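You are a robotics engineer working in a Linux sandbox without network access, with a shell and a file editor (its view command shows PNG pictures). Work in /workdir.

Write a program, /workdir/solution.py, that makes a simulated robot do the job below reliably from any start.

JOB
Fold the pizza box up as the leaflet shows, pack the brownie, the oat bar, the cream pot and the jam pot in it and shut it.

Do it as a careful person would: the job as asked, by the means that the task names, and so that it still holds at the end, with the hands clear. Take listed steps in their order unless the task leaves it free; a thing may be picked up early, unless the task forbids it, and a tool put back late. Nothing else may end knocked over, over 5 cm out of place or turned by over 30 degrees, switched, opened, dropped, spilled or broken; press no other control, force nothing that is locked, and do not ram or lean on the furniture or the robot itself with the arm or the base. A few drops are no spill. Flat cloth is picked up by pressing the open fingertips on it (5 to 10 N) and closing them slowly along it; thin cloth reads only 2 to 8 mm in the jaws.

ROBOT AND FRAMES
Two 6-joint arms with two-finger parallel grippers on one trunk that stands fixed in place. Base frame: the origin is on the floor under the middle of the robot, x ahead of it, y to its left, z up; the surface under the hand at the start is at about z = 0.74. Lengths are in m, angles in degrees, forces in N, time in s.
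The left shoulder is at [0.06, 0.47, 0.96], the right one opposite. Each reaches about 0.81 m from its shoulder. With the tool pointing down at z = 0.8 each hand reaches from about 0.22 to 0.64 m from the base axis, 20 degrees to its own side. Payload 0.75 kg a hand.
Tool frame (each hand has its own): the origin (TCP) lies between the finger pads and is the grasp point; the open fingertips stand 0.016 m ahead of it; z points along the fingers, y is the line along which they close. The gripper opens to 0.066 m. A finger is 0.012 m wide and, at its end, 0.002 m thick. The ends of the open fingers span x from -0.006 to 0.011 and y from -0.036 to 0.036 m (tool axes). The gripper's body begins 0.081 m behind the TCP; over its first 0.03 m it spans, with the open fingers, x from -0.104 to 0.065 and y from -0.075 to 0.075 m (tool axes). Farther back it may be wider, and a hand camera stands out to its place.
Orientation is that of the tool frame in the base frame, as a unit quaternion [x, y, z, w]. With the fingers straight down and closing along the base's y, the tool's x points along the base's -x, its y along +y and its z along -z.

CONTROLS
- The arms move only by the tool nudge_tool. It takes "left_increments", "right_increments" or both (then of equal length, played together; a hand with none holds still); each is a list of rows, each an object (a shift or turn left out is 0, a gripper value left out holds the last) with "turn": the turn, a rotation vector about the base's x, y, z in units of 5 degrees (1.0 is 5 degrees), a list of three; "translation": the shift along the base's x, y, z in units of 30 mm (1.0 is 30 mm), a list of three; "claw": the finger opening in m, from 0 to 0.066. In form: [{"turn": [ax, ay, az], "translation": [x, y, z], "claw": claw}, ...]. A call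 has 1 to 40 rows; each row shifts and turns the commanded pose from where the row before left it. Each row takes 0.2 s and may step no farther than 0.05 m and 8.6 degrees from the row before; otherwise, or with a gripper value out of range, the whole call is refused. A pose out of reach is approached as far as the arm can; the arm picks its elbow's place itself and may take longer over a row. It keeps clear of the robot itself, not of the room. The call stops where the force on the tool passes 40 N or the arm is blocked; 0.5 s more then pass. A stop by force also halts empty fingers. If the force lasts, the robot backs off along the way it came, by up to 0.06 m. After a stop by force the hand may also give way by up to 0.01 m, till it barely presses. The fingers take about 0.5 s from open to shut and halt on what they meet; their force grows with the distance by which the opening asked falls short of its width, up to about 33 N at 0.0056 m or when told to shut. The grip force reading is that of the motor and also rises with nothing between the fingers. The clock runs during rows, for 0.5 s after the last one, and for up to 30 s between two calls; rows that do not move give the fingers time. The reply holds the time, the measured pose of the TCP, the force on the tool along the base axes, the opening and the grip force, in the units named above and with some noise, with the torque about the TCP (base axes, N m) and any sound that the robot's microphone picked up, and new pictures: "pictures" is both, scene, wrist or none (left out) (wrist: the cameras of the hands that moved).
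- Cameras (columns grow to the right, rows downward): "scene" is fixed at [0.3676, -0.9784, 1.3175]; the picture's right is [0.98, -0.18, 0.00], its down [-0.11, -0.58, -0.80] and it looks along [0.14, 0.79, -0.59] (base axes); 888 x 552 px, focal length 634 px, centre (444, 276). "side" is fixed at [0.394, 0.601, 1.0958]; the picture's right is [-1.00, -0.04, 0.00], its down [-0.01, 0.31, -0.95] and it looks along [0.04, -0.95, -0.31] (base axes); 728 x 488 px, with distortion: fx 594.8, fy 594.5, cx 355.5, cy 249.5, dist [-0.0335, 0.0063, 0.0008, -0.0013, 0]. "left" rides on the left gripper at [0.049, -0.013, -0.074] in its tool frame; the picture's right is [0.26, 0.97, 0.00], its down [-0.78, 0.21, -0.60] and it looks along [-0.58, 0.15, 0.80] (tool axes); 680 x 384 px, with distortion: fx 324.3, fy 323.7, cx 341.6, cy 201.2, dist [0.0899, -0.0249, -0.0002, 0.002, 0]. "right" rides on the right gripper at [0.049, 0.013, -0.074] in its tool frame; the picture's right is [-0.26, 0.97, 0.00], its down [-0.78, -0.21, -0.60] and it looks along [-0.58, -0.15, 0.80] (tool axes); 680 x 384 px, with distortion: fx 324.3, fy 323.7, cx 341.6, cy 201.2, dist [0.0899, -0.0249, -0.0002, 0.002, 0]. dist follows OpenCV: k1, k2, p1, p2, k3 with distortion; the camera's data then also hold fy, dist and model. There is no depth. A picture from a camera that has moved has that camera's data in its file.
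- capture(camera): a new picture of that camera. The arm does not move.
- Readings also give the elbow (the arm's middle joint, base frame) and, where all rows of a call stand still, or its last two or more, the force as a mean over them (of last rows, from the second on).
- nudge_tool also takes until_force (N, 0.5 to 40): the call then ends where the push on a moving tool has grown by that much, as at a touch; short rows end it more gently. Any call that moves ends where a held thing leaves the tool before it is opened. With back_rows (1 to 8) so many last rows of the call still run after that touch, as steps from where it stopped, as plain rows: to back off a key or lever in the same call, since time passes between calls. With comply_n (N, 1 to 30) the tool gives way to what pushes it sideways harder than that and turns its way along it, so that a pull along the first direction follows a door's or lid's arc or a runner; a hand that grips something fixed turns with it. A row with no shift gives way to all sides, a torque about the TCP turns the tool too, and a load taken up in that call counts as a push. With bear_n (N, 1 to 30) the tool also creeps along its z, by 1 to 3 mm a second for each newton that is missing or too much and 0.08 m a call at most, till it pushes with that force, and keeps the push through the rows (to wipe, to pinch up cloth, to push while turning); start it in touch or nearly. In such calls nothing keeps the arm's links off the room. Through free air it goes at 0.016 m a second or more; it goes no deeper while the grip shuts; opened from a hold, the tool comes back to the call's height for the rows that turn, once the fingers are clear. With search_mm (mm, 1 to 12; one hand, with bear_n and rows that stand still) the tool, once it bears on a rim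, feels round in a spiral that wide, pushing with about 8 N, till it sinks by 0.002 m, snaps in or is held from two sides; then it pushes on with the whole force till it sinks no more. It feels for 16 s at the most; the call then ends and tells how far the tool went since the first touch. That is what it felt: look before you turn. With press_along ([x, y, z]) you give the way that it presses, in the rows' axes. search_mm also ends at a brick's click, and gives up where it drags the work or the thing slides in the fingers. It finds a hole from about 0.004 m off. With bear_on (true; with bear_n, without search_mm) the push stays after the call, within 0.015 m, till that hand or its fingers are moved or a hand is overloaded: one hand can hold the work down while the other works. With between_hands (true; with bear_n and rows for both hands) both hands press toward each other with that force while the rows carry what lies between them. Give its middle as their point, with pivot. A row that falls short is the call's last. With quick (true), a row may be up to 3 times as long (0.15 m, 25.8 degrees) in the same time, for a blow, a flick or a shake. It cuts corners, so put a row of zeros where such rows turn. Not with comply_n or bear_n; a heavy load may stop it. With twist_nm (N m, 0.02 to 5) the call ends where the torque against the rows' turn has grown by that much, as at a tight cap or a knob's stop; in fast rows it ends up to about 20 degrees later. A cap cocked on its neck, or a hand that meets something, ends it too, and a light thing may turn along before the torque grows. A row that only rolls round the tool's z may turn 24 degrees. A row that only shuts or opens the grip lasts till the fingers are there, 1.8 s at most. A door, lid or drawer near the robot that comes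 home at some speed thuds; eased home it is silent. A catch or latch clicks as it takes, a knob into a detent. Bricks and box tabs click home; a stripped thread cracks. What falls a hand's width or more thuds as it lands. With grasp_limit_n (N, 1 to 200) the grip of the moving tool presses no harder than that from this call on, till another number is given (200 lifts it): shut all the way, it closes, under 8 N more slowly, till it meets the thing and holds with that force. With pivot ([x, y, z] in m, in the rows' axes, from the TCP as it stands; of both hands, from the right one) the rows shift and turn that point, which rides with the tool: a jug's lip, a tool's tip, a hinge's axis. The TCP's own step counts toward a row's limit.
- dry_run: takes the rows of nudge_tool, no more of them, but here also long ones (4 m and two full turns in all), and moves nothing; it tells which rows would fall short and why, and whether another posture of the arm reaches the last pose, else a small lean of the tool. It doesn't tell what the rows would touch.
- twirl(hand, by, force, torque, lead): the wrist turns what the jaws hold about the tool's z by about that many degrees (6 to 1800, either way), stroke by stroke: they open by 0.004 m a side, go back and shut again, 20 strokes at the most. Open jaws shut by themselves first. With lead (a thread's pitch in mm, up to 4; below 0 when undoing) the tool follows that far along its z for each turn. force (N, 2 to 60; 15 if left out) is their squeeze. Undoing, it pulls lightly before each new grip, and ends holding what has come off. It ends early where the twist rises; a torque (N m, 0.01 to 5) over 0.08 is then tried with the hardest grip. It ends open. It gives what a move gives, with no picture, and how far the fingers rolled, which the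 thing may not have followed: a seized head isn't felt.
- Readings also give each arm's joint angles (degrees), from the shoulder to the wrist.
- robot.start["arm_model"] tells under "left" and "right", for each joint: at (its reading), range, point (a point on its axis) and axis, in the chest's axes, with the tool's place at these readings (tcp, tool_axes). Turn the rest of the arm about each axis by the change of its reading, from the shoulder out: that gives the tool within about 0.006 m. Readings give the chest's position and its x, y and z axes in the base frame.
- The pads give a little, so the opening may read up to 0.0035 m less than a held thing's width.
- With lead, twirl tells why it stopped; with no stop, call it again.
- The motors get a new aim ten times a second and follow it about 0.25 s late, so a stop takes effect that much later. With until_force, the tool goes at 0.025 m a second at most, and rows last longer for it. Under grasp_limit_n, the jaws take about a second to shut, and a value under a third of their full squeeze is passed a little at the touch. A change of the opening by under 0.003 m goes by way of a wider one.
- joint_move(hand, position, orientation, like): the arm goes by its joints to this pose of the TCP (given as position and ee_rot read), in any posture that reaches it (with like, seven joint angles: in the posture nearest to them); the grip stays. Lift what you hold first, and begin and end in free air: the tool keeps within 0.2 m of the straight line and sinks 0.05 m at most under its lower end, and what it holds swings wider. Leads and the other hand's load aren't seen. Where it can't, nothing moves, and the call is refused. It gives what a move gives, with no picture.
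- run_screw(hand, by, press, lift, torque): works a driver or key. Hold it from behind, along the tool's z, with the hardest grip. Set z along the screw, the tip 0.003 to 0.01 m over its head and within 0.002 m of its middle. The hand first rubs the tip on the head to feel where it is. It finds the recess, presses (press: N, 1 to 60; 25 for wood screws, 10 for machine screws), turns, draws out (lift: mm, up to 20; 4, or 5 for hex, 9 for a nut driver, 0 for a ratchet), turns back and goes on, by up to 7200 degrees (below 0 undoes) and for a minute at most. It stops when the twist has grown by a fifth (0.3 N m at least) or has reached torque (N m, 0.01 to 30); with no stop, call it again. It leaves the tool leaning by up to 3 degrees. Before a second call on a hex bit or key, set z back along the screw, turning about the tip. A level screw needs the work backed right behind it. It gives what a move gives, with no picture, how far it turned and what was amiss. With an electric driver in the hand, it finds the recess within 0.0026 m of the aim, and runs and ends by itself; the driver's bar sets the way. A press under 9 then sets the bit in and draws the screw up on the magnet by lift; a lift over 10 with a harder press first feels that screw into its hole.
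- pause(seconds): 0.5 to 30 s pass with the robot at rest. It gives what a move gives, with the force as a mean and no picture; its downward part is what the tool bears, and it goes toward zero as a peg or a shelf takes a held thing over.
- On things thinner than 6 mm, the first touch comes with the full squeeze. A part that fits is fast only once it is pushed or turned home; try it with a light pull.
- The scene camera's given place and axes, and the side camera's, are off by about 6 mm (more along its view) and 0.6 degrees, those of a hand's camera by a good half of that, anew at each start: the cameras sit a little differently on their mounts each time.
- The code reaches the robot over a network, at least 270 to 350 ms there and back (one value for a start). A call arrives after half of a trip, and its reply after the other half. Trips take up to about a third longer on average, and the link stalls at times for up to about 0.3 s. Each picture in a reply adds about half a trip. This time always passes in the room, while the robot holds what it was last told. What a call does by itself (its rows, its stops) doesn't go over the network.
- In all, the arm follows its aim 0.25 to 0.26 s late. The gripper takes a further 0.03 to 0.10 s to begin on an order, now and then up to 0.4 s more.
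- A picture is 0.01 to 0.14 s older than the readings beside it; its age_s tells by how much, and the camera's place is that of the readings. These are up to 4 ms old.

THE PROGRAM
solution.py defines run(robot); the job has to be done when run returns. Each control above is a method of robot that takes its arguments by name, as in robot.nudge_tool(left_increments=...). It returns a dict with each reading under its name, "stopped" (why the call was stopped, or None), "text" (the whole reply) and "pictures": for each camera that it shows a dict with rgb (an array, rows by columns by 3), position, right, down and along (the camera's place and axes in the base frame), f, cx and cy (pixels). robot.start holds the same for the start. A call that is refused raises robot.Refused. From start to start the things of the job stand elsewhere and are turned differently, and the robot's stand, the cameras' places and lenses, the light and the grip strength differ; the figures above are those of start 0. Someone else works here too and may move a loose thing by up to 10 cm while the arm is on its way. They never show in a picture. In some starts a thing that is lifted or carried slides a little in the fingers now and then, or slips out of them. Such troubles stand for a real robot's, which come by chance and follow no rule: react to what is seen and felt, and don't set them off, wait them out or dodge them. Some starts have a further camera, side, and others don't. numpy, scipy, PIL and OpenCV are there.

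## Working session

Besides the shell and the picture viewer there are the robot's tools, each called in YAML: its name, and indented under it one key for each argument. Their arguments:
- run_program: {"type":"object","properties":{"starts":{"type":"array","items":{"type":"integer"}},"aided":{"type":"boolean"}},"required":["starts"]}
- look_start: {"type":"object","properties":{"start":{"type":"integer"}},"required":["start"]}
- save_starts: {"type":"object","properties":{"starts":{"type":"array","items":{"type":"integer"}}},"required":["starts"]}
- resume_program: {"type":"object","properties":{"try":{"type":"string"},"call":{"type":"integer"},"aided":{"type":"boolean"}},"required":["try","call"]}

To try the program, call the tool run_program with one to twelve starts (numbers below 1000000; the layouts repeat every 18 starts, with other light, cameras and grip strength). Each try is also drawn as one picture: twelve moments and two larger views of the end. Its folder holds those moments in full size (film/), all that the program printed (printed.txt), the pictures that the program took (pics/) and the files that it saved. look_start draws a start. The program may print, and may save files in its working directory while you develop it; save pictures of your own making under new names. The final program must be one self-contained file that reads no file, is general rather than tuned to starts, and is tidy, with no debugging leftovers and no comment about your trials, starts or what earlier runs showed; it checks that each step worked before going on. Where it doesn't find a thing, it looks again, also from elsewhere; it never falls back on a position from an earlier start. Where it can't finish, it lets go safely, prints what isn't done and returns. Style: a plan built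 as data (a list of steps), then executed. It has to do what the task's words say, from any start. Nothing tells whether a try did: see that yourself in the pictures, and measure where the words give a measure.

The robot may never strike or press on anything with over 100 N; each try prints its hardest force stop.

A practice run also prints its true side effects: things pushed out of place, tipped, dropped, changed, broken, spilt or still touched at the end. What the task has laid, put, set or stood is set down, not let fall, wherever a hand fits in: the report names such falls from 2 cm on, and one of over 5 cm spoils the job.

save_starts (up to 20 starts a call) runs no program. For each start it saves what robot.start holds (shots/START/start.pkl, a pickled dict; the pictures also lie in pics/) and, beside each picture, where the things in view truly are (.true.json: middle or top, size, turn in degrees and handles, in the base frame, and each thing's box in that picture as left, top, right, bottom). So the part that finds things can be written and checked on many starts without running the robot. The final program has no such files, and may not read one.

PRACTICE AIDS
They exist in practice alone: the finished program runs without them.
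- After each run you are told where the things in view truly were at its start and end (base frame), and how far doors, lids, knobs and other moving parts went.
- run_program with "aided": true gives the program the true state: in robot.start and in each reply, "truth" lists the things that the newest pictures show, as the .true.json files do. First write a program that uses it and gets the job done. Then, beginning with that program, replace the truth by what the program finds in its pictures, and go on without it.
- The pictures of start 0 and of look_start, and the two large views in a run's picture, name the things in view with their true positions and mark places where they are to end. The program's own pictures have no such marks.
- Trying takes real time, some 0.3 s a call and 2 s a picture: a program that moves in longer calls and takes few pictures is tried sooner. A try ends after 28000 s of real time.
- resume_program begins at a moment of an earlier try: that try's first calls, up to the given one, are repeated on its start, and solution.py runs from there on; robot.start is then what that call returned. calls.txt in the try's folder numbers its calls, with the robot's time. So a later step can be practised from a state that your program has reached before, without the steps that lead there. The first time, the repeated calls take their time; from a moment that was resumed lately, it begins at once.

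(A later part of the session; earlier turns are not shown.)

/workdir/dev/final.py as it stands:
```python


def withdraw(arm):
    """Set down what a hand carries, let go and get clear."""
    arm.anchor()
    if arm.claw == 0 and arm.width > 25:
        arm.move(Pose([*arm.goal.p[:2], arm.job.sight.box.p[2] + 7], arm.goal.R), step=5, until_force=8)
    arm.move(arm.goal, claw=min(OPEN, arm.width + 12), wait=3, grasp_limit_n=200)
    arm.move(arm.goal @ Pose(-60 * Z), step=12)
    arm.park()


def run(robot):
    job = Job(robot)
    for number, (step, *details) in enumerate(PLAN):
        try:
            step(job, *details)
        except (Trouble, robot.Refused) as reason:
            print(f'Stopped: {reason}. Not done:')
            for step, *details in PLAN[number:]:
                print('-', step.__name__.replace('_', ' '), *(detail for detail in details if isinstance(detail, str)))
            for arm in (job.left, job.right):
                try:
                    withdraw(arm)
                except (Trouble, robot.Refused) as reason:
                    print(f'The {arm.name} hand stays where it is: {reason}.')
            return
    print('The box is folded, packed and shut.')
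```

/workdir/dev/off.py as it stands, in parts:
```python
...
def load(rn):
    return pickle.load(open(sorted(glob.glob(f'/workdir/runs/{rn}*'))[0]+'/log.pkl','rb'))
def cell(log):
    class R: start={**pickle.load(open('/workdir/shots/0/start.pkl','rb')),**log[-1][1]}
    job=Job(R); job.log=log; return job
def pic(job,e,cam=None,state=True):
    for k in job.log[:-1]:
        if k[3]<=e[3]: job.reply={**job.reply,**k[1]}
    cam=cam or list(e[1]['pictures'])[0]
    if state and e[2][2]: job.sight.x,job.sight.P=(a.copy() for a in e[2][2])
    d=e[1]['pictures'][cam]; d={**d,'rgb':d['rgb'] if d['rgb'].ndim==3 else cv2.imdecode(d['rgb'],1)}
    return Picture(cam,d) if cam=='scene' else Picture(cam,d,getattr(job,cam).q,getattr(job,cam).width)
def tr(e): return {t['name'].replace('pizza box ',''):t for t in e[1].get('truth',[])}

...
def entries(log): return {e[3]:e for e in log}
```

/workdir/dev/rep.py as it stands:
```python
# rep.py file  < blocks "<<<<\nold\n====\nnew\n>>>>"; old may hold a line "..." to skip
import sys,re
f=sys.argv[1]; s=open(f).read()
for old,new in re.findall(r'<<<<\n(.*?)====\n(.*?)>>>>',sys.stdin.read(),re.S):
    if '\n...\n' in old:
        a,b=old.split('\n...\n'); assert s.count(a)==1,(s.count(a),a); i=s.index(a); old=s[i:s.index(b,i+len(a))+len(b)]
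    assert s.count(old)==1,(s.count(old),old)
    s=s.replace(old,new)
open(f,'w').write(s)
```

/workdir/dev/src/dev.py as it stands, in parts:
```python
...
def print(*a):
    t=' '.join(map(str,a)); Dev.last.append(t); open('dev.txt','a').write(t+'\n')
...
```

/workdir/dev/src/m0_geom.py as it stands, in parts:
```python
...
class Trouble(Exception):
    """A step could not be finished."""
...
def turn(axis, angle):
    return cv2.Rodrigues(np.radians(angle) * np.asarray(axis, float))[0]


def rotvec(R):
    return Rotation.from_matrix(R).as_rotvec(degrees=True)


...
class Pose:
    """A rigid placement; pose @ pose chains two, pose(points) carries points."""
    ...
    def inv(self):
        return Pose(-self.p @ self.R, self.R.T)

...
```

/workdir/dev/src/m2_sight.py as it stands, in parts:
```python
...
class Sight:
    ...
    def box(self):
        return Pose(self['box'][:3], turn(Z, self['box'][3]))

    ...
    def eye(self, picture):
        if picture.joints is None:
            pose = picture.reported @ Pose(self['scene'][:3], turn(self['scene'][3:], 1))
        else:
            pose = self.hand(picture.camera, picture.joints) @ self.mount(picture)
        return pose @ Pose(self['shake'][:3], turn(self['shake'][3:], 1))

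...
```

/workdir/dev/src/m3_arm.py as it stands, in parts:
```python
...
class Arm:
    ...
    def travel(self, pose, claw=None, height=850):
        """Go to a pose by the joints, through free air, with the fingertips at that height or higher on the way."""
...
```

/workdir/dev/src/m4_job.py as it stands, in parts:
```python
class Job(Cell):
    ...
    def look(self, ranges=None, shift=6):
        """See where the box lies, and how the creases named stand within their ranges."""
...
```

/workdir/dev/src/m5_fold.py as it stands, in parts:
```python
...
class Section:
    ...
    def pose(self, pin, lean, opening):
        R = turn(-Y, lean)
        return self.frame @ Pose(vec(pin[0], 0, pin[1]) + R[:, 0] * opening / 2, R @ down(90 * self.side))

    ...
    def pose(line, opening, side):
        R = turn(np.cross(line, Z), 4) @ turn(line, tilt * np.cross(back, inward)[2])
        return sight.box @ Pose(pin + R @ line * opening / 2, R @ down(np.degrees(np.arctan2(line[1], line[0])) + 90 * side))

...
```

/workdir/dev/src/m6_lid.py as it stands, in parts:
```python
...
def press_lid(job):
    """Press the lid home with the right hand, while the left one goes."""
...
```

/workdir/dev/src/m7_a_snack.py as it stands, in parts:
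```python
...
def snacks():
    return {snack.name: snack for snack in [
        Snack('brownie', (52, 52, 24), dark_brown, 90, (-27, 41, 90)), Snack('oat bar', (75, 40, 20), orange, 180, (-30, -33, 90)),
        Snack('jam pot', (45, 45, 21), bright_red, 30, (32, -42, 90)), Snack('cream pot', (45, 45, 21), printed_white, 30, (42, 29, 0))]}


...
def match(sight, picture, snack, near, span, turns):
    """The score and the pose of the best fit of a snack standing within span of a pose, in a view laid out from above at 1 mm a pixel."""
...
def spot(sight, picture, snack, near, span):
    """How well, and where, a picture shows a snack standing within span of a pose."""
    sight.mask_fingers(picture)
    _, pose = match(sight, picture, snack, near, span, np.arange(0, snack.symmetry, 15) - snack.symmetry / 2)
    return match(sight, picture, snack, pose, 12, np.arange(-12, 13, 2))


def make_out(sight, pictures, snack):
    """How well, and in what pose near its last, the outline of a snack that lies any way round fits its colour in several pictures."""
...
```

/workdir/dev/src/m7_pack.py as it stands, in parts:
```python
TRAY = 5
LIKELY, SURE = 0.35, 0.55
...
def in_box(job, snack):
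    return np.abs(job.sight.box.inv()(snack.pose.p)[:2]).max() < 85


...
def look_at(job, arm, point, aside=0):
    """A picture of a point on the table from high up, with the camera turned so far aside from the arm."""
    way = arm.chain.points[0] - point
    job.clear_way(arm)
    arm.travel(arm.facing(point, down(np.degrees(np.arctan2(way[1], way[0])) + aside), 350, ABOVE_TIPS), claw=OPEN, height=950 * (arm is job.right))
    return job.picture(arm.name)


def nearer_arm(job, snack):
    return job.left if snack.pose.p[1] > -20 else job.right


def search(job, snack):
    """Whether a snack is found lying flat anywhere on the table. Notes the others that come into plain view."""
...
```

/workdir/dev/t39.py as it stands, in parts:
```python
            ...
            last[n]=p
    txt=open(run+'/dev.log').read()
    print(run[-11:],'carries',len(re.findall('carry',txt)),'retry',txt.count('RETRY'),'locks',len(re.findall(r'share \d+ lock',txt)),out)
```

```bash
cd /workdir/dev; cat > t51.py <<'E'
from off import *
import re
from multiprocessing import Pool
def one(d):
    rn=d.split('/')[-1]; L=open(d+'/dev.log').read().split('\n'); ev=[]
    for i,l in enumerate(L):
        m=re.match(r'  spot (\d+) .* [rl] (brownie|oat bar|jam pot|cream pot) 100 ',l)
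        if m and all(L[i+k].startswith(f'  spot {m[1]} ') and ' 100 ' in L[i+k] for k in (1,2)): ev.append((int(m[1]),m[2]))
    if not ev: return []
    log=load(rn); job=cell(log); E=entries(log); out=[]
    for n,name in ev:
        ns=[k for k in range(n-9,n+1) if E[k][2][0]=='capture'][-3:]; ps=[pic(job,E[k]) for k in ns]; t=[tr(E[k])[name] for k in ns if name in tr(E[k])][0]; c=1000*np.array(t['centre']); sn=job.snacks[name]; S=job.sight
        near=Pose([c[0]+10,c[1],S.box.p[2]+5]); sp=[spot(S,p,sn,near,100) for p in ps]
        good=[(pose.p,S.eye(p).p-pose(sn.size[2]*Z)) for p,(s,pose) in zip(ps,sp) if s>LIKELY]; rise=res=np.nan
        if len(good)>1:
            P,R=np.swapaxes(good,0,1); R=R/R[:,2:]; P=P-P.mean(0); R=R-R.mean(0); rise=-(P*R).sum()/(R*R).sum(); res=np.linalg.norm(P+rise*R,axis=1).max()
        sn.pose=near; sc,sn.pose=make_out(S,ps,sn)
        out.append(f"{rn[-2:]} {n} {ps[0].camera[0]} {name:9s} true tilt {t['tilt']:3d} z {c[2]:.0f} scores {[round(s,2) for s,_ in sp]} rise {rise:.0f} res {res:.1f} | fit {sc:.2f} tilt {sn.tilt:.0f} dz {sn.pose(sn.size[2]/2*Z)[2]-c[2]:.0f} boxz {S.box.p[2]:.1f}")
    return out
with Pool(2) as P:
    for o in P.map(one,sorted(glob.glob('/workdir/runs/101_*')),1): print(*o,sep='\n') if o else 0
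E
python3 t51.py; grep -h "see .* shut_" ../runs/10[01]_*/dev.log ../runs/09[5-9]_*/dev.log | cut -c1-120 | tail -40
```

```text
  see 884 shut_  BW=88/41 lid=90/94 box=[ 405. -204.  188.] e=[ 2.8 -4.1] t=1773
  see 867 shut_  BW=44/48 lid=52/48 box=[ 402. -207.  187.] e=[ 3.1 -7.3] t=1744
  see 909 shut_  BW=30/36 lid=53/48 LF=68/62 box=[ 424. -179.  189.] e=[ 3.2 -7.7] t=1830
  see 970 shut_  BW=88/17 lid=90/56 LF=87/59 RW=91/85 LW=90/85 box=[429. -14. 188.] e=[ 4.6 -8.8] t=1948
  see 833 shut_  WT=90/95 IW=89/84 lid=94/95 box=[ 402. -199.  187.] e=[-0.8  1.1] t=1754
  see 873 shut_ RETRY BW=61/48 lid=52/47 box=[ 396. -166.  185.] e=[ 0.8 -0.7] t=1755
  see 918 shut_  BW=28/12 LF=68/62 box=[ 391. -196.  186.] e=[ 1.1 -0.1] t=1844
  see 975 shut_ RETRY BW=30/8 lid=52/45 LF=68/62 LW=90/85 box=[ 417. -192.  186.] e=[2.2 0.1] t=1959
  see 833 shut_  lid=92/95 box=[ 407. -207.  186.] e=[ 0.9 -5.7] t=1698
  see 900 shut_  WT=90/95 IW=89/84 lid=90/95 box=[ 402. -198.  187.] e=[ 3.5 -3. ] t=1840
  see 878 shut_  WT=90/95 IW=89/84 lid=92/94 box=[ 405. -201.  188.] e=[3.  0.4] t=1833
  see 889 shut_  WT=90/95 IW=89/84 lid=87/87 box=[ 402. -199.  188.] e=[ 1.6 -3.8] t=1750
  see 901 shut_  WT=90/95 IW=89/84 lid=90/93 LBE=85/90 box=[ 399. -205.  185.] e=[-3. -3.] t=1864
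  see 837 shut_  lid=92/94 box=[ 398. -208.  187.] e=[ 1.4 -3.5] t=1713
  see 838 shut_  WT=90/95 IW=89/84 lid=89/88 box=[ 404. -201.  186.] e=[ 1.6 -2.9] t=1748
  see 820 shut_  WT=90/95 IW=89/84 lid=89/95 box=[ 390. -192.  188.] e=[-1.5  0.1] t=1622
  see 864 shut_ RETRY BW=47/49 box=[ 395. -206.  188.] e=[-2.  -4.8] t=1694
  see 907 shut_  lid=90/94 box=[ 390. -202.  188.] e=[-6.3 -5.3] t=1786
  see 853 shut_  WT=90/95 IW=89/84 BW=44/50 lid=46/40 box=[ 401. -197.  187.] e=[ 6.  -9.1] t=1708
  see 897 shut_  WT=90/95 IW=89/84 lid=91/94 box=[ 397. -197.  187.] e=[ 1.6 -9.6] t=1805
  see 861 shut_  lid=89/87 box=[ 406. -201.  187.] e=[3.5 1.1] t=1722
  see 871 shut_  lid=93/94 box=[ 405. -201.  187.] e=[2.9 1.1] t=1744
  see 860 shut_ RETRY WT=90/95 IW=89/84 BW=36/77 lid=49/56 LF=66/-12 box=[ 403. -215.  185.] e=[-0.9 -3.1] t=1805
  see 913 shut_ RETRY WT=90/95 IW=89/84 BW=36/53 lid=49/57 LF=66/-14 box=[ 407. -199.  185.] e=[-0.7 -3. ] t=1923
  see 960 shut_ RETRY WT=90/95 IW=89/84 BW=32/53 lid=46/57 LF=66/-14 box=[ 410. -180.  185.] e=[-0.8 -2.9] t=2032
  see 998 shut_  WT=90/95 IW=89/84 BW=62/53 lid=43/57 LF=65/-14 box=[ 414. -163.  184.] e=[-0.5 -3. ] t=2120
  see 1045 shut_ RETRY WT=90/95 IW=89/84 BW=30/53 lid=49/57 LF=66/-14 box=[ 417. -145.  184.] e=[ 0.4 -3.1] t=2231
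  see 882 shut_  BW=49/49 box=[ 396. -187.  187.] e=[-1.4 -1.1] t=1803
  see 930 shut_  lid=92/94 box=[ 397. -186.  187.] e=[-0.8 -0.6] t=1906
  see 886 shut_ RETRY BW=34/76 lid=49/56 LF=66/-7 box=[ 410. -214.  186.] e=[ 5.4 -5.1] t=1827
  see 933 shut_ RETRY BW=36/53 lid=49/58 LF=66/-8 box=[ 411. -195.  186.] e=[ 6.3 -5.4] t=1934
  see 985 shut_ RETRY BW=36/53 lid=49/58 LF=66/-8 box=[ 412. -177.  186.] e=[ 5.8 -5. ] t=2046
  see 1030 shut_  BW=59/53 lid=49/58 LF=65/-6 box=[ 409. -159.  186.] e=[ 5.1 -5.1] t=2142
  see 1079 shut_ RETRY BW=36/53 lid=49/58 LF=66/-8 box=[ 413. -140.  186.] e=[ 5.7 -5.6] t=2248
  see 855 shut_  BW=45/48 box=[ 403. -204.  187.] e=[ 4.1 -0. ] t=1731
  see 913 shut_  lid=90/94 box=[ 404. -202.  188.] e=[ 5.8 -0.4] t=1845
  see 915 shut_  WT=90/95 IW=89/84 lid=89/87 box=[ 407. -196.  186.] e=[ 5.9 -3.1] t=1889
  see 926 shut_  WT=90/95 IW=89/84 lid=92/94 box=[ 406. -196.  186.] e=[ 4.9 -3. ] t=1915
  see 856 shut_  BW=47/49 box=[ 403. -206.  187.] e=[2.4 1.7] t=1782
  see 900 shut_  lid=90/94 box=[ 399. -203.  187.] e=[-2.4  1. ] t=1880multiprocessing.pool.RemoteTraceback: 
"""
Traceback (most recent call last):
  File "/workdir/dev/t51.py", line 12, in one
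    ns=[k for k in range(n-9,n+1) if E[k][2][0]=='capture'][-3:]; ps=[pic(job,E[k]) for k in ns]; t=[tr(E[k])[name] for k in ns if name in tr(E[k])][0]; c=1000*np.array(t['centre']); sn=job.snacks[name]; S=job.sight
                                                                                                    ~~~~~~~~~~~~~~~~~~~~~~~~~~~~~~~~~~~~~~~~~~~~~~~~^^^
IndexError: list index out of range
"""

The above exception was the direct cause of the following exception:

Traceback (most recent call last):
  File "/workdir/dev/t51.py", line 21, in <module>
    for o in P.map(one,sorted(glob.glob('/workdir/runs/101_*')),1): print(*o,sep='\n') if o else 0
             ~~~~~^^^^^^^^^^^^^^^^^^^^^^^^^^^^^^^^^^^^^^^^^^^^^^^^
IndexError: list index out of range
```

```bash
cd /workdir/dev; sed -i 's/t=\[tr(E\[k\])\[name\] for k in ns if name in tr(E\[k\])\]\[0\]/t=[tr(E[k])[name] for k in range(n,0,-1) if name in tr(E[k])][0]/' t51.py; python3 t51.py; grep -h "see .* shut_" ../runs/10[01]_*/dev.log | cut -c1-120 | tail -20;  grep  "see .* shut_" ../runs/101_start85/dev.log
```

```text
84 770 r jam pot   true tilt 180 z 750 scores [0.88, 1.24, 1.21] rise -18 res 1.1 | fit 0.85 tilt 8 dz 3 boxz 740.1
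84 794 r jam pot   true tilt 180 z 750 scores [1.24, 1.26, 1.27] rise -16 res 1.0 | fit 0.87 tilt 0 dz 1 boxz 740.1
84 816 r jam pot   true tilt 180 z 750 scores [1.25, 1.26, 1.28] rise -17 res 0.2 | fit 0.86 tilt 1 dz 1 boxz 740.1
84 840 r jam pot   true tilt 180 z 750 scores [1.24, 1.27, 1.28] rise -18 res 0.3 | fit 0.86 tilt 0 dz 1 boxz 740.1
85 677 r oat bar   true tilt   0 z 750 scores [1.02, 0.93, 0.98] rise -9 res 1.2 | fit 0.78 tilt 10 dz 5 boxz 740.5
85 700 r oat bar   true tilt   0 z 750 scores [1.02, 0.95, 0.96] rise -9 res 0.9 | fit 0.80 tilt 7 dz 3 boxz 740.5
85 816 r cream pot true tilt  60 z 774 scores [0.01, 0.37, 0.52] rise 14 res 0.1 | fit 0.28 tilt 20 dz -12 boxz 740.6
85 850 r cream pot true tilt  60 z 774 scores [0.02, 0.41, 0.53] rise 16 res 0.7 | fit 0.29 tilt 22 dz -17 boxz 740.6
86 635 r brownie   true tilt   0 z 755 scores [0.73, 0.71, 0.78] rise -14 res 0.9 | fit 0.56 tilt 42 dz 12 boxz 740.6
86 660 r brownie   true tilt   0 z 752 scores [0.79, 0.71, 0.84] rise -14 res 0.5 | fit 0.59 tilt 16 dz 10 boxz 740.6
86 684 r brownie   true tilt   0 z 752 scores [0.78, 0.73, 0.81] rise -15 res 1.4 | fit 0.59 tilt 46 dz 17 boxz 740.6
86 700 r brownie   true tilt   0 z 752 scores [0.8, 0.73, 0.81] rise -15 res 1.0 | fit 0.59 tilt 44 dz 19 boxz 740.6
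87 698 r oat bar   true tilt  39 z 774 scores [0.56, 0.86, 1.09] rise 7 res 4.2 | fit 0.80 tilt 44 dz -0 boxz 740.2
87 725 r oat bar   true tilt   0 z 750 scores [0.95, 0.78, 1.01] rise -9 res 0.7 | fit 0.74 tilt 10 dz 4 boxz 740.2
89 639 r brownie   true tilt 180 z 755 scores [0.8, 0.39, 0.33] rise -4 res 0.6 | fit 0.34 tilt 11 dz 3 boxz 740.5
89 664 r brownie   true tilt 180 z 752 scores [0.78, 0.91, 0.92] rise -10 res 0.6 | fit 0.64 tilt 10 dz 5 boxz 740.5
89 701 l oat bar   true tilt   0 z 755 scores [0.84, 0.53, 0.53] rise -6 res 0.8 | fit 0.60 tilt 16 dz 1 boxz 740.5
90 659 r brownie   true tilt 180 z 755 scores [0.83, 0.68, 0.61] rise -7 res 1.3 | fit 0.60 tilt 0 dz -2 boxz 740.3
90 782 l cream pot true tilt   0 z 755 scores [0.66, 0.71, 0.22] rise -1 res 0.5 | fit 0.56 tilt 72 dz 6 boxz 740.3
91 643 r brownie   true tilt   0 z 752 scores [0.68, 0.59, 0.68] rise -13 res 2.7 | fit 0.48 tilt 40 dz 17 boxz 740.6
91 662 l brownie   true tilt   0 z 752 scores [0.77, 0.75, 0.79] rise -12 res 1.1 | fit 0.55 tilt 45 dz 19 boxz 740.6
91 678 l brownie   true tilt   0 z 752 scores [0.76, 0.74, 0.78] rise -12 res 1.1 | fit 0.55 tilt 44 dz 20 boxz 740.6
91 694 l brownie   true tilt   0 z 752 scores [0.75, 0.76, 0.78] rise -13 res 1.1 | fit 0.55 tilt 45 dz 19 boxz 740.6
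92 691 r oat bar   true tilt  42 z 772 scores [1.16, 0.68, 0.62] rise 19 res 4.9 | fit 0.80 tilt 39 dz -0 boxz 740.0
92 706 r oat bar   true tilt   0 z 750 scores [0.43, 0.73, 1.01] rise -13 res 2.0 | fit 0.65 tilt 0 dz 0 boxz 740.0
93 730 r jam pot   true tilt  79 z 760 scores [0.86, 0.37, 0.38] rise 2 res 1.8 | fit 0.77 tilt 71 dz 5 boxz 739.9
93 754 r jam pot   true tilt   0 z 750 scores [1.43, 1.43, 1.43] rise -7 res 0.8 | fit 0.97 tilt 15 dz 5 boxz 739.9
94 721 r jam pot   true tilt 180 z 750 scores [1.19, 1.22, 1.24] rise -21 res 0.9 | fit 0.82 tilt 5 dz 3 boxz 740.5
94 744 r jam pot   true tilt 180 z 750 scores [1.26, 1.25, 1.27] rise -21 res 0.2 | fit 0.82 tilt 4 dz 2 boxz 740.5
94 765 r jam pot   true tilt 180 z 750 scores [1.27, 1.26, 1.27] rise -21 res 0.4 | fit 0.83 tilt 2 dz 2 boxz 740.5
94 788 r jam pot   true tilt 180 z 750 scores [1.26, 1.25, 1.26] rise -21 res 1.0 | fit 0.83 tilt 3 dz 2 boxz 740.5
95 722 l oat bar   true tilt   0 z 755 scores [0.69, 0.85, 0.89] rise -9 res 2.3 | fit 0.58 tilt 56 dz 9 boxz 740.6
95 773 r oat bar   true tilt  48 z 775 scores [1.13, 0.59, 0.5] rise 28 res 4.8 | fit 0.82 tilt 50 dz 1 boxz 740.6
95 795 r oat bar   true tilt   0 z 750 scores [0.98, 0.82, 0.92] rise -10 res 1.2 | fit 0.77 tilt 7 dz 4 boxz 740.6
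95 819 r oat bar   true tilt   0 z 750 scores [0.96, 0.87, 0.93] rise -12 res 0.4 | fit 0.78 tilt 0 dz 1 boxz 740.6
95 843 r oat bar   true tilt   0 z 750 scores [0.96, 0.86, 0.92] rise -12 res 0.6 | fit 0.78 tilt 0 dz 1 boxz 740.6
  see 940 shut_  BW=88/41 lid=91/94 box=[ 397. -200.  187.] e=[ 0.9 -0.8] t=1813
  see 864 shut_  WT=90/95 IW=89/84 lid=92/95 box=[ 396. -205.  187.] e=[ 0.3 -9. ] t=1700
  see 874 shut_  BW=88/41 lid=92/94 box=[ 400. -203.  187.] e=[-0.4 -0.8] t=1742
  see 922 shut_  BW=88/41 lid=91/94 box=[ 402. -203.  187.] e=[9.  0.7] t=1850
  see 863 shut_  BW=88/40 lid=91/92 box=[ 400. -200.  188.] e=[ 4.  -0.1] t=1750
  see 915 shut_  lid=90/94 box=[ 397. -202.  187.] e=[-2.6  0.7] t=1870
  see 919 shut_  WT=90/95 IW=89/84 BW=87/42 lid=87/87 box=[ 411. -202.  186.] e=[ 1.5 -3.3] t=1860
  see 902 shut_  WT=90/95 IW=89/84 BW=88/41 lid=91/94 box=[ 397. -201.  188.] e=[-5.  -4.6] t=1840
  see 910 shut_  WT=90/95 IW=89/84 lid=92/95 box=[ 401. -204.  188.] e=[-4.6 -2. ] t=1810
  see 897 shut_  lid=92/95 box=[ 402. -208.  187.] e=[-3.2 -2.8] t=1836
  see 884 shut_  BW=88/41 lid=90/94 box=[ 405. -204.  188.] e=[ 2.8 -4.1] t=1773
  see 919 shut_  WT=90/95 IW=89/84 BW=87/42 lid=87/87 box=[ 411. -202.  186.] e=[ 1.5 -3.3] t=1860
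```

```bash
cd /workdir/runs; for f in $(grep -l "shut_.*lid=8[0-9]/8" 09*/dev.log 10*/dev.log); do echo $f; grep -E "shut_|END" $f | grep -v "spot" | tail -7 | cut -c1-210; done; grep -h END 09[5-9]*/dev.log 10*/dev.log | grep "BW=8" | grep -o "lid=[0-9]*" | sort | uniq -c
```

```text
098_start57/dev.log
884 shut_ l p=[  11.2 -147.9  128.9] d=[ 1.2  2.1 -1.1] dr=[-0.4  0.  -0.1] F=[-6. 10. -4.] w=65.4 g=0   BW=86 FW=89 IW=84 LBE=89 LFE=90 LW=91 LS=90 lid=87 LF=89 RBE=89 RFE=90 RW=91 RS=90 WT=95 box=[ 400. -195.
885 shut_ l p=[ -63.3 -716.5  256.3] d=[-2.9  4.8 16.9] dr=[ 2.7 -0.7 -0.2] F=[-7.  1.  1.] w=65.4 g=0   BW=86 FW=89 IW=84 LBE=89 LFE=90 LW=91 LS=90 lid=87 LF=89 RBE=89 RFE=90 RW=91 RS=90 WT=95 box=[ 400. -195.
886 shut_ r p=[ 68.2 -20.2 244.2] d=[-1.3 -1.7  5.2] dr=[-0.5 -1.2  0.2] F=[-1. -1.  4.] w=66.0 g=0   BW=86 FW=89 IW=84 LBE=89 LFE=90 LW=91 LS=90 lid=87 LF=89 RBE=89 RFE=90 RW=91 RS=90 WT=95 box=[ 400. -195.  7
  see 889 shut_  WT=90/95 IW=89/84 lid=87/87 box=[ 402. -199.  188.] e=[ 1.6 -3.8] t=1750
890 shut_ r p=[101.6 219.3 270.4] d=[-0.3 -0.3  1. ] dr=[-0.9  0.2  0.2] F=[-7. -0.  3.] w=66.0 g=0   BW=86 FW=89 IW=84 LBE=89 LFE=90 LW=91 LS=90 lid=87 LF=89 RBE=89 RFE=90 RW=91 RS=90 WT=95 box=[ 400. -195.  7
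MARK 890 shut_ t=1757
END BW=86 FW=89 IW=84 LBE=89 LFE=90 LW=91 LS=90 lid=87 LF=89 RBE=89 RFE=90 RW=91 RS=90 WT=95 box=[ 400. -195.  741.] -172.0 tilt=0
098_start69/dev.log
833 shut_ l p=[   9.5 -146.5  135.4] d=[-0.5  3.5  5.4] dr=[ 0.6 -0.2 -0.1] F=[-6. 10. -2.] w=65.9 g=0   BW=86 FW=89 IW=84 LBE=89 LFE=90 LW=90 LS=90 lid=88 LF=89 RBE=89 RFE=90 RW=96 RS=90 WT=95 box=[ 402. -198.
834 shut_ l p=[ -46.4 -718.3  255.9] d=[-2.3  5.5 16.8] dr=[ 2.3 -0.3 -0.7] F=[-8. -0.  1.] w=65.9 g=0   BW=86 FW=89 IW=84 LBE=89 LFE=90 LW=90 LS=90 lid=88 LF=89 RBE=89 RFE=90 RW=96 RS=90 WT=95 box=[ 402. -198.
835 shut_ r p=[ 67.9 -17.6 244.2] d=[-1.6  0.9  5.2] dr=[-0.7 -0.9 -0.1] F=[-1. -0.  3.] w=65.9 g=0   BW=86 FW=89 IW=84 LBE=89 LFE=90 LW=90 LS=90 lid=88 LF=89 RBE=89 RFE=90 RW=96 RS=90 WT=95 box=[ 402. -198.  7
  see 838 shut_  WT=90/95 IW=89/84 lid=89/88 box=[ 404. -201.  186.] e=[ 1.6 -2.9] t=1748
839 shut_ r p=[ 95.9 217.  271. ] d=[-2.3 -2.7  1.9] dr=[-0.9 -0.3 -0.1] F=[-7. -0.  2.] w=65.9 g=0   BW=86 FW=89 IW=84 LBE=89 LFE=90 LW=90 LS=90 lid=88 LF=89 RBE=89 RFE=90 RW=96 RS=90 WT=95 box=[ 402. -198.  7
MARK 839 shut_ t=1755
END BW=86 FW=89 IW=84 LBE=89 LFE=90 LW=90 LS=90 lid=88 LF=89 RBE=89 RFE=90 RW=96 RS=90 WT=95 box=[ 402. -198.  741.] -173.0 tilt=0
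099_start74/dev.log
866 shut_ r p=[ -0.3 -28.3  47.2] d=[-0.3  0.1  0.5] dr=[0.  0.1 0. ] F=[-2.  0.  4.] w=44.0 g=0   BW=86 FW=89 IW=86 LBE=89 LFE=90 LW=90 LS=90 lid=93 LF=86 RBE=89 RFE=90 RW=96 RS=90 WT=93 box=[ 402. -202.  741.
867 shut_ r p=[ -0.1 -28.8  99.7] d=[ 0.1 -0.5 -7.5] dr=[ 0.2 -0.6 -0.2] F=[ 2. -0. -5.] w=44.0 g=0   BW=86 FW=89 IW=86 LBE=89 LFE=90 LW=90 LS=90 lid=94 LF=86 RBE=89 RFE=90 RW=96 RS=90 WT=93 box=[ 402. -202.  7
868 shut_ r p=[ 66.4 -19.1 241.9] d=[-3.1 -0.6  2.9] dr=[-0.8 -1.9  0.7] F=[-3. -2.  3.] w=65.9 g=0   BW=86 FW=89 IW=86 LBE=89 LFE=90 LW=90 LS=90 lid=94 LF=86 RBE=89 RFE=90 RW=96 RS=90 WT=93 box=[ 402. -202.  7
  see 871 shut_  lid=93/94 box=[ 405. -201.  187.] e=[2.9 1.1] t=1744
872 shut_ r p=[100.8 215.  277. ] d=[-1.8 -3.1  7.3] dr=[-0.8  0.2 -0.1] F=[-7. -0.  3.] w=65.9 g=0   BW=87 FW=89 IW=86 LBE=89 LFE=90 LW=90 LS=90 lid=94 LF=86 RBE=89 RFE=90 RW=96 RS=90 WT=93 box=[ 402. -202.  7
MARK 872 shut_ t=1750
END BW=87 FW=89 IW=86 LBE=89 LFE=90 LW=90 LS=90 lid=94 LF=86 RBE=89 RFE=90 RW=96 RS=90 WT=93 box=[ 402. -202.  741.] -173.0 tilt=0
099_start80/dev.log
921 shut_ r p=[ -0.6 -27.9  46.2] d=[-0.6  0.4 -0.5] dr=[-0.1  0.3 -0.1] F=[3. 0. 3.] w=43.6 g=0   BW=86 FW=89 IW=84 LBE=89 LFE=90 LW=91 LS=90 lid=94 LF=86 RBE=89 RFE=90 RW=92 RS=90 WT=95 box=[ 401. -193.  741.
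922 shut_ r p=[ -2.2 -26.6 100.8] d=[-1.6  1.4 -5.5] dr=[ 0.6 -0.7 -0.3] F=[-0.  0. -5.] w=43.6 g=0   BW=86 FW=89 IW=84 LBE=89 LFE=90 LW=91 LS=90 lid=94 LF=86 RBE=89 RFE=90 RW=92 RS=90 WT=95 box=[ 401. -193.  7
923 shut_ r p=[ 70.6 -20.7 240.5] d=[ 1.1 -2.2  1.5] dr=[-0.  -2.5  0.9] F=[-1. -2.  4.] w=65.5 g=0   BW=86 FW=89 IW=84 LBE=89 LFE=90 LW=91 LS=90 lid=94 LF=86 RBE=89 RFE=90 RW=92 RS=90 WT=95 box=[ 401. -193.  7
  see 926 shut_  WT=90/95 IW=89/84 lid=92/94 box=[ 406. -196.  186.] e=[ 4.9 -3. ] t=1915
927 shut_ r p=[ 99.  223.8 273.2] d=[-1.4 -0.8  4.4] dr=[-1.1 -0.2 -0.2] F=[-7. -0.  2.] w=65.5 g=0   BW=87 FW=89 IW=84 LBE=89 LFE=90 LW=91 LS=90 lid=94 LF=86 RBE=89 RFE=90 RW=92 RS=90 WT=95 box=[ 401. -193.  7
MARK 927 shut_ t=1922
END BW=87 FW=89 IW=84 LBE=89 LFE=90 LW=91 LS=90 lid=94 LF=86 RBE=89 RFE=90 RW=92 RS=90 WT=95 box=[ 401. -193.  741.] -173.0 tilt=0
101_start85/dev.log
896 shut_ l p=[ 11.7 -73.2  55.2] d=[ 1.7  1.3 -2.3] dr=[-0.  -0.2 -0.1] F=[ 2. -3.  0.] w=27.8 g=0 stopped in row 2 (left hand): the held thing left the tool; the commanded pose i  
  share 902 shut_ 1.00 BW=42 FW=89 IW=84 LBE=86 LFE=90 LW=91 LS=90 lid=86 LF=90 RBE=86 RFE=90 RW=94 RS=90 WT=95 box=[ 406. -202.  741.] -174.0 tilt=0
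911 shut_ r p=[ -3.7 -30.9  59.3] d=[-3.7 -2.6 12.5] dr=[-0.7  0.5 -1. ] F=[-1.  1.  4.] w=45.3 g=1 stopped in row 2 (right hand): the force on the tool passed its limit at 40 N (t  
914 shut_ r p=[ -5.3 -31.6  59.3] d=[-5.3 -3.3 12.6] dr=[-0.9  1.  -1.1] F=[3. 2. 3.] w=46.2 g=1 stopped in row 2 (right hand): the force on the tool passed its limit at 41 N (t  
  see 919 shut_  WT=90/95 IW=89/84 BW=87/42 lid=87/87 box=[ 411. -202.  186.] e=[ 1.5 -3.3] t=1860
MARK 920 shut_ t=1867
END BW=86 FW=89 IW=84 LBE=89 LFE=90 LW=91 LS=90 lid=87 LF=90 RBE=89 RFE=90 RW=94 RS=90 WT=95 box=[ 409. -199.  741.] -174.0 tilt=0
      2 lid=87
      1 lid=88
      1 lid=92
      2 lid=93
     23 lid=94
      9 lid=95
```

```bash
cd /workdir/dev; python3 rep.py src/m4_job.py <<'E'
<<<<
        for _ in range(3):
            pose = place()
...
        raise Trouble('the box does not stay in its place')
====
        seen = None
        for _ in range(4):
            pose = place()
            if pose.near(self.right.goal, 25, 8):
                return
            self.right.travel(pose, claw=claw)
            if seen and pose.near(seen, 25, 8):
                return
            self.look(shift=2)
            seen = pose
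        raise Trouble('the box does not stay in its place')
>>>>
E
python3 rep.py src/m0_geom.py <<'E'
<<<<
    def toward(self, other, share):
====
    def near(self, other, shift, spin):
        return np.linalg.norm(self.p - other.p) < shift and np.linalg.norm(rotvec(self.R @ other.R.T)) < spin

    def toward(self, other, share):
>>>>
E
python3 rep.py src/m3_arm.py <<'E'
<<<<
            now = self.pose
            if np.linalg.norm(now.p - pose.p) < within and np.linalg.norm(rotvec(now.R @ pose.R.T)) < 0.6 * within:
====
            if self.pose.near(pose, within, 0.6 * within):
>>>>
E
python3 rep.py src/m7_pack.py <<'E'
<<<<
        change = before.inv() @ snack.pose
        if np.linalg.norm(change.p) < 20 and np.linalg.norm(rotvec(change.R)) < 15:
====
        if snack.pose.near(before, 20, 15):
>>>>
<<<<
def lies_flat(job, snack):
...
    return True
====
def parallax(sight, snack, sightings):
    """How much higher a snack's top lies than was taken for granted where these pictures showed it."""
    places = np.array([pose(snack.size[2] * Z) for _, pose in sightings])
    rays = np.array([sight.eye(picture).p for picture, _ in sightings]) - places
    rays = rays / rays[:, 2:] - np.mean(rays / rays[:, 2:], 0)
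    return -np.sum(places * rays) / np.sum(rays * rays)


def lies_flat(job, snack):
    """See from three sides how a snack lies: it may lean on a wall, stand on edge or lie on another snack.
    A white pot on its side does not stand out from the card; if it was last over the box and is nowhere else, it stays there."""
    sight, over_box, near = job.sight, in_box(job, snack), Pose([*snack.pose.p[:2], job.sight.box.p[2] + TRAY])
    pictures = [look_at(job, nearer_arm(job, snack), near.p, aside) for aside in (-80, 0, 80)]
    scores, poses = zip(*(spot(sight, picture, snack, near, 100) for picture in pictures))
    sightings = [(picture, pose) for picture, score, pose in zip(pictures, scores, poses) if score > 0.45]
    if len(sightings) > 1 and parallax(sight, snack, sightings) < 3:
        snack.pose = poses[np.argmax(scores)]
        return True
    white = snack.colour is printed_white
    score, pose = (0, None) if white else make_out(sight, pictures, snack)
    if score > 0.3:
        snack.pose = pose
        if snack.tilt > 18 or pose.p[2] > near.p[2] + 10:
            return False
        snack.pose = Pose([*pose.p[:2], near.p[2]], turn(Z, rotvec(pose.R)[2]))
    elif not search(job, snack):
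        if not (white and over_box):
            raise Trouble(f'the {snack.name} is not to be seen')
        print(f'The {snack.name} has come down in the box, but not upright.')
        snack.stays = True
    return True
>>>>
E
grep -n "def lies_flat" -A45 src/m7_pack.py | tail -28
python3 rep.py src/m6_lid.py <<'E'
<<<<
    rise = 0
    for _ in range(5):
====
    rise, presses = 0, 0
    for _ in range(5):
>>>>
<<<<
            press_lid(job)
        else:
====
            press_lid(job)
            presses += 1
        else:
>>>>
<<<<
        if tucked and rise > 174:
====
        if tucked and rise > (178 if presses == 1 else 174):
>>>>
E
```

```text
131-        if not (white and over_box):
132-            raise Trouble(f'the {snack.name} is not to be seen')
133-        print(f'The {snack.name} has come down in the box, but not upright.')
134-        snack.stays = True
135-    return True
136-    white = snack.colour is printed_white
137-    score, pose = (0, None) if white else make_out(sight, pictures, snack)
138-    if score > 0.3:
139-        snack.pose = pose
140-        return False
141-    if not search(job, snack):
142-        if not (white and over_box):
143-            raise Trouble(f'the {snack.name} is not to be seen')
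144-        print(f'The {snack.name} has come down in the box, but not upright.')
145-        snack.stays = True
146-    return True
147-
148-
149-def lay_flat(job, snack):
150-    """Take a snack by two upright sides and set it down at the relay, turned toward lying flat. It stays if it is wedged in the box, below the rim."""
151-    box, arm, normal = job.sight.box, nearer_arm(job, snack), snack.pose.R[:, 2]
152-    hinge, corners = unit(np.cross(normal, Z) + 1e-6 * X), snack.pose(snack.corners)
153-    sides = [hinge] if snack.round else [axis for axis, size in zip(snack.pose.R.T, snack.size) if size < 60]
154-    across = min(sides, key=lambda axis: abs(axis[2]) + 0.3 * abs(axis @ normal))
155-    takes = [Pose(corners.mean(0) - 5 * Z, down(np.degrees(np.arctan2(across[1], across[0])) + side)) for side in (90, -90)]
156-    snack.stays = in_box(job, snack) and corners[:, 2].max() < box.p[2] + RIM + 4 and room(job, snack, takes[0]) < 0
157-    if snack.stays:
158-        return
```

```bash
cd /workdir/dev; ls; ls src; wc -l src/*.py final.py; sed -n 95,175p src/m7_pack.py
```

```text
a.png
all0.png
all1.png
an1.py
an14.py
an14b.py
an14c.py
an14d.py
an14e.py
an2.py
b.png
b1.png
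b2.png
b3.png
b4.png
bench.py
bench2.py
bench3.py
bites.pkl
cal.py
dry.py
e.py
e1.py
e_full.py
e_inj.py
e_slip.py
e_tog.py
f00.png
f04.png
f05.png
f06.png
f07.png
f08.png
f09.png
f10.png
f11.png
f12.png
f13.png
f14.png
f15.png
f16.png
final.py
fit0.py
g1.py
kin.py
lag0.npy
lag13.npy
lag7.npy
lg.py
lib0.py
lib1.py
lk.py
m1_old.py
meas0.pkl
meas13.pkl
meas7.pkl
mk.sh
mont.py
off.py
old
old_m4.py
p0.py
p1.py
p2.py
p_none.py
pnp0.pkl
reach.py
rep.py
snk.pkl
src
t1.py
t10.py
t11.py
t12.py
t13.py
t14.py
t15.py
t16.py
t17.py
t18.py
t19.py
t2.py
t20.py
t21.py
t22.py
t23.py
t24.py
t25.py
t26.py
t27.py
t28.py
t29.py
t3.py
t30.py
t31.py
t32.py
t33.py
t34.py
t35.py
t36.py
t37.py
t38.py
t39.py
t4.py
t40.py
t41.py
t42.py
t43.py
t44.pkl
t44.py
t45.py
t46.py
t47.py
t48.py
t49.py
t5.py
t50.py
t51.py
t6.py
t7.py
t8.py
t9.py
tau0.npz
tau13.npz
tau7.npz
top.py
tv.py
util.py
v.py
x.py
x_old.py
x_old2.py
x_old3.py
x_old4.py
dev.py
m0_geom.py
m1_card.py
m2_sight.py
m3_arm.py
m4_job.py
m5_fold.py
m6_lid.py
m7_a_snack.py
m7_pack.py
m8_plan.py
   109 src/dev.py
   119 src/m0_geom.py
   109 src/m1_card.py
   347 src/m2_sight.py
   168 src/m3_arm.py
    97 src/m4_job.py
   416 src/m5_fold.py
   194 src/m6_lid.py
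   126 src/m7_a_snack.py
   265 src/m7_pack.py
    30 src/m8_plan.py
    28 final.py
  2008 total
                score, pose = spot(sight, picture, other, Pose(point), 260)
                if other is snack and score > best:
                    snack.pose, best = pose, score
                elif score > SURE:
                    other.pose = pose
        if best > SURE:
            break
    return snack.pose is not None


def parallax(sight, snack, sightings):
    """How much higher a snack's top lies than was taken for granted where these pictures showed it."""
    places = np.array([pose(snack.size[2] * Z) for _, pose in sightings])
    rays = np.array([sight.eye(picture).p for picture, _ in sightings]) - places
    rays = rays / rays[:, 2:] - np.mean(rays / rays[:, 2:], 0)
    return -np.sum(places * rays) / np.sum(rays * rays)


def lies_flat(job, snack):
    """See from three sides how a snack lies: it may lean on a wall, stand on edge or lie on another snack.
    A white pot on its side does not stand out from the card; if it was last over the box and is nowhere else, it stays there."""
    sight, over_box, near = job.sight, in_box(job, snack), Pose([*snack.pose.p[:2], job.sight.box.p[2] + TRAY])
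    pictures = [look_at(job, nearer_arm(job, snack), near.p, aside) for aside in (-80, 0, 80)]
    scores, poses = zip(*(spot(sight, picture, snack, near, 100) for picture in pictures))
    sightings = [(picture, pose) for picture, score, pose in zip(pictures, scores, poses) if score > 0.45]
    if len(sightings) > 1 and parallax(sight, snack, sightings) < 3:
        snack.pose = poses[np.argmax(scores)]
        return True
    white = snack.colour is printed_white
    score, pose = (0, None) if white else make_out(sight, pictures, snack)
    if score > 0.3:
        snack.pose = pose
        if snack.tilt > 18 or pose.p[2] > near.p[2] + 10:
            return False
        snack.pose = Pose([*pose.p[:2], near.p[2]], turn(Z, rotvec(pose.R)[2]))
    elif not search(job, snack):
        if not (white and over_box):
            raise Trouble(f'the {snack.name} is not to be seen')
        print(f'The {snack.name} has come down in the box, but not upright.')
        snack.stays = True
    return True
    white = snack.colour is printed_white
    score, pose = (0, None) if white else make_out(sight, pictures, snack)
    if score > 0.3:
        snack.pose = pose
        return False
    if not search(job, snack):
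        if not (white and over_box):
            raise Trouble(f'the {snack.name} is not to be seen')
        print(f'The {snack.name} has come down in the box, but not upright.')
        snack.stays = True
    return True


def lay_flat(job, snack):
    """Take a snack by two upright sides and set it down at the relay, turned toward lying flat. It stays if it is wedged in the box, below the rim."""
    box, arm, normal = job.sight.box, nearer_arm(job, snack), snack.pose.R[:, 2]
    hinge, corners = unit(np.cross(normal, Z) + 1e-6 * X), snack.pose(snack.corners)
    sides = [hinge] if snack.round else [axis for axis, size in zip(snack.pose.R.T, snack.size) if size < 60]
    across = min(sides, key=lambda axis: abs(axis[2]) + 0.3 * abs(axis @ normal))
    takes = [Pose(corners.mean(0) - 5 * Z, down(np.degrees(np.arctan2(across[1], across[0])) + side)) for side in (90, -90)]
    snack.stays = in_box(job, snack) and corners[:, 2].max() < box.p[2] + RIM + 4 and room(job, snack, takes[0]) < 0
    if snack.stays:
        return
    moves = []
    for yaw in range(0, 360, 20):
        R = turn(Z, yaw) @ turn(hinge, min(snack.tilt, 40))
        place = relay(job) + [20, 0, 1 - np.min((corners - takes[0].p) @ R[2])]
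        moves += [(take, Pose(place, R @ take.R)) for take in takes if -R[:, 2] @ box.R[:, 1] > -0.1]
    moves = [move for move in moves if all(arm.reaches(pose + rise * Z) for pose in move for rise in (0, 70))]
    if not moves:
        raise Trouble(f'the {snack.name} is out of reach')
    take, leave = min(moves, key=lambda move: sum(strain(arm, pose) for pose in move) + 150 * move[1].R[2, 0])
    job.clear_way(arm)
    arm.travel(take + 70 * Z, claw=opening_for(job, snack), height=880)
    arm.settle(take + 60 * Z)
    carry(job, arm, snack, take, leave, RIM + 12 + take.p[2] - corners[:, 2].min())


def recover(job, snack):
    """Find a snack that has slipped or is not where it should be, and see that it lies flat."""
```

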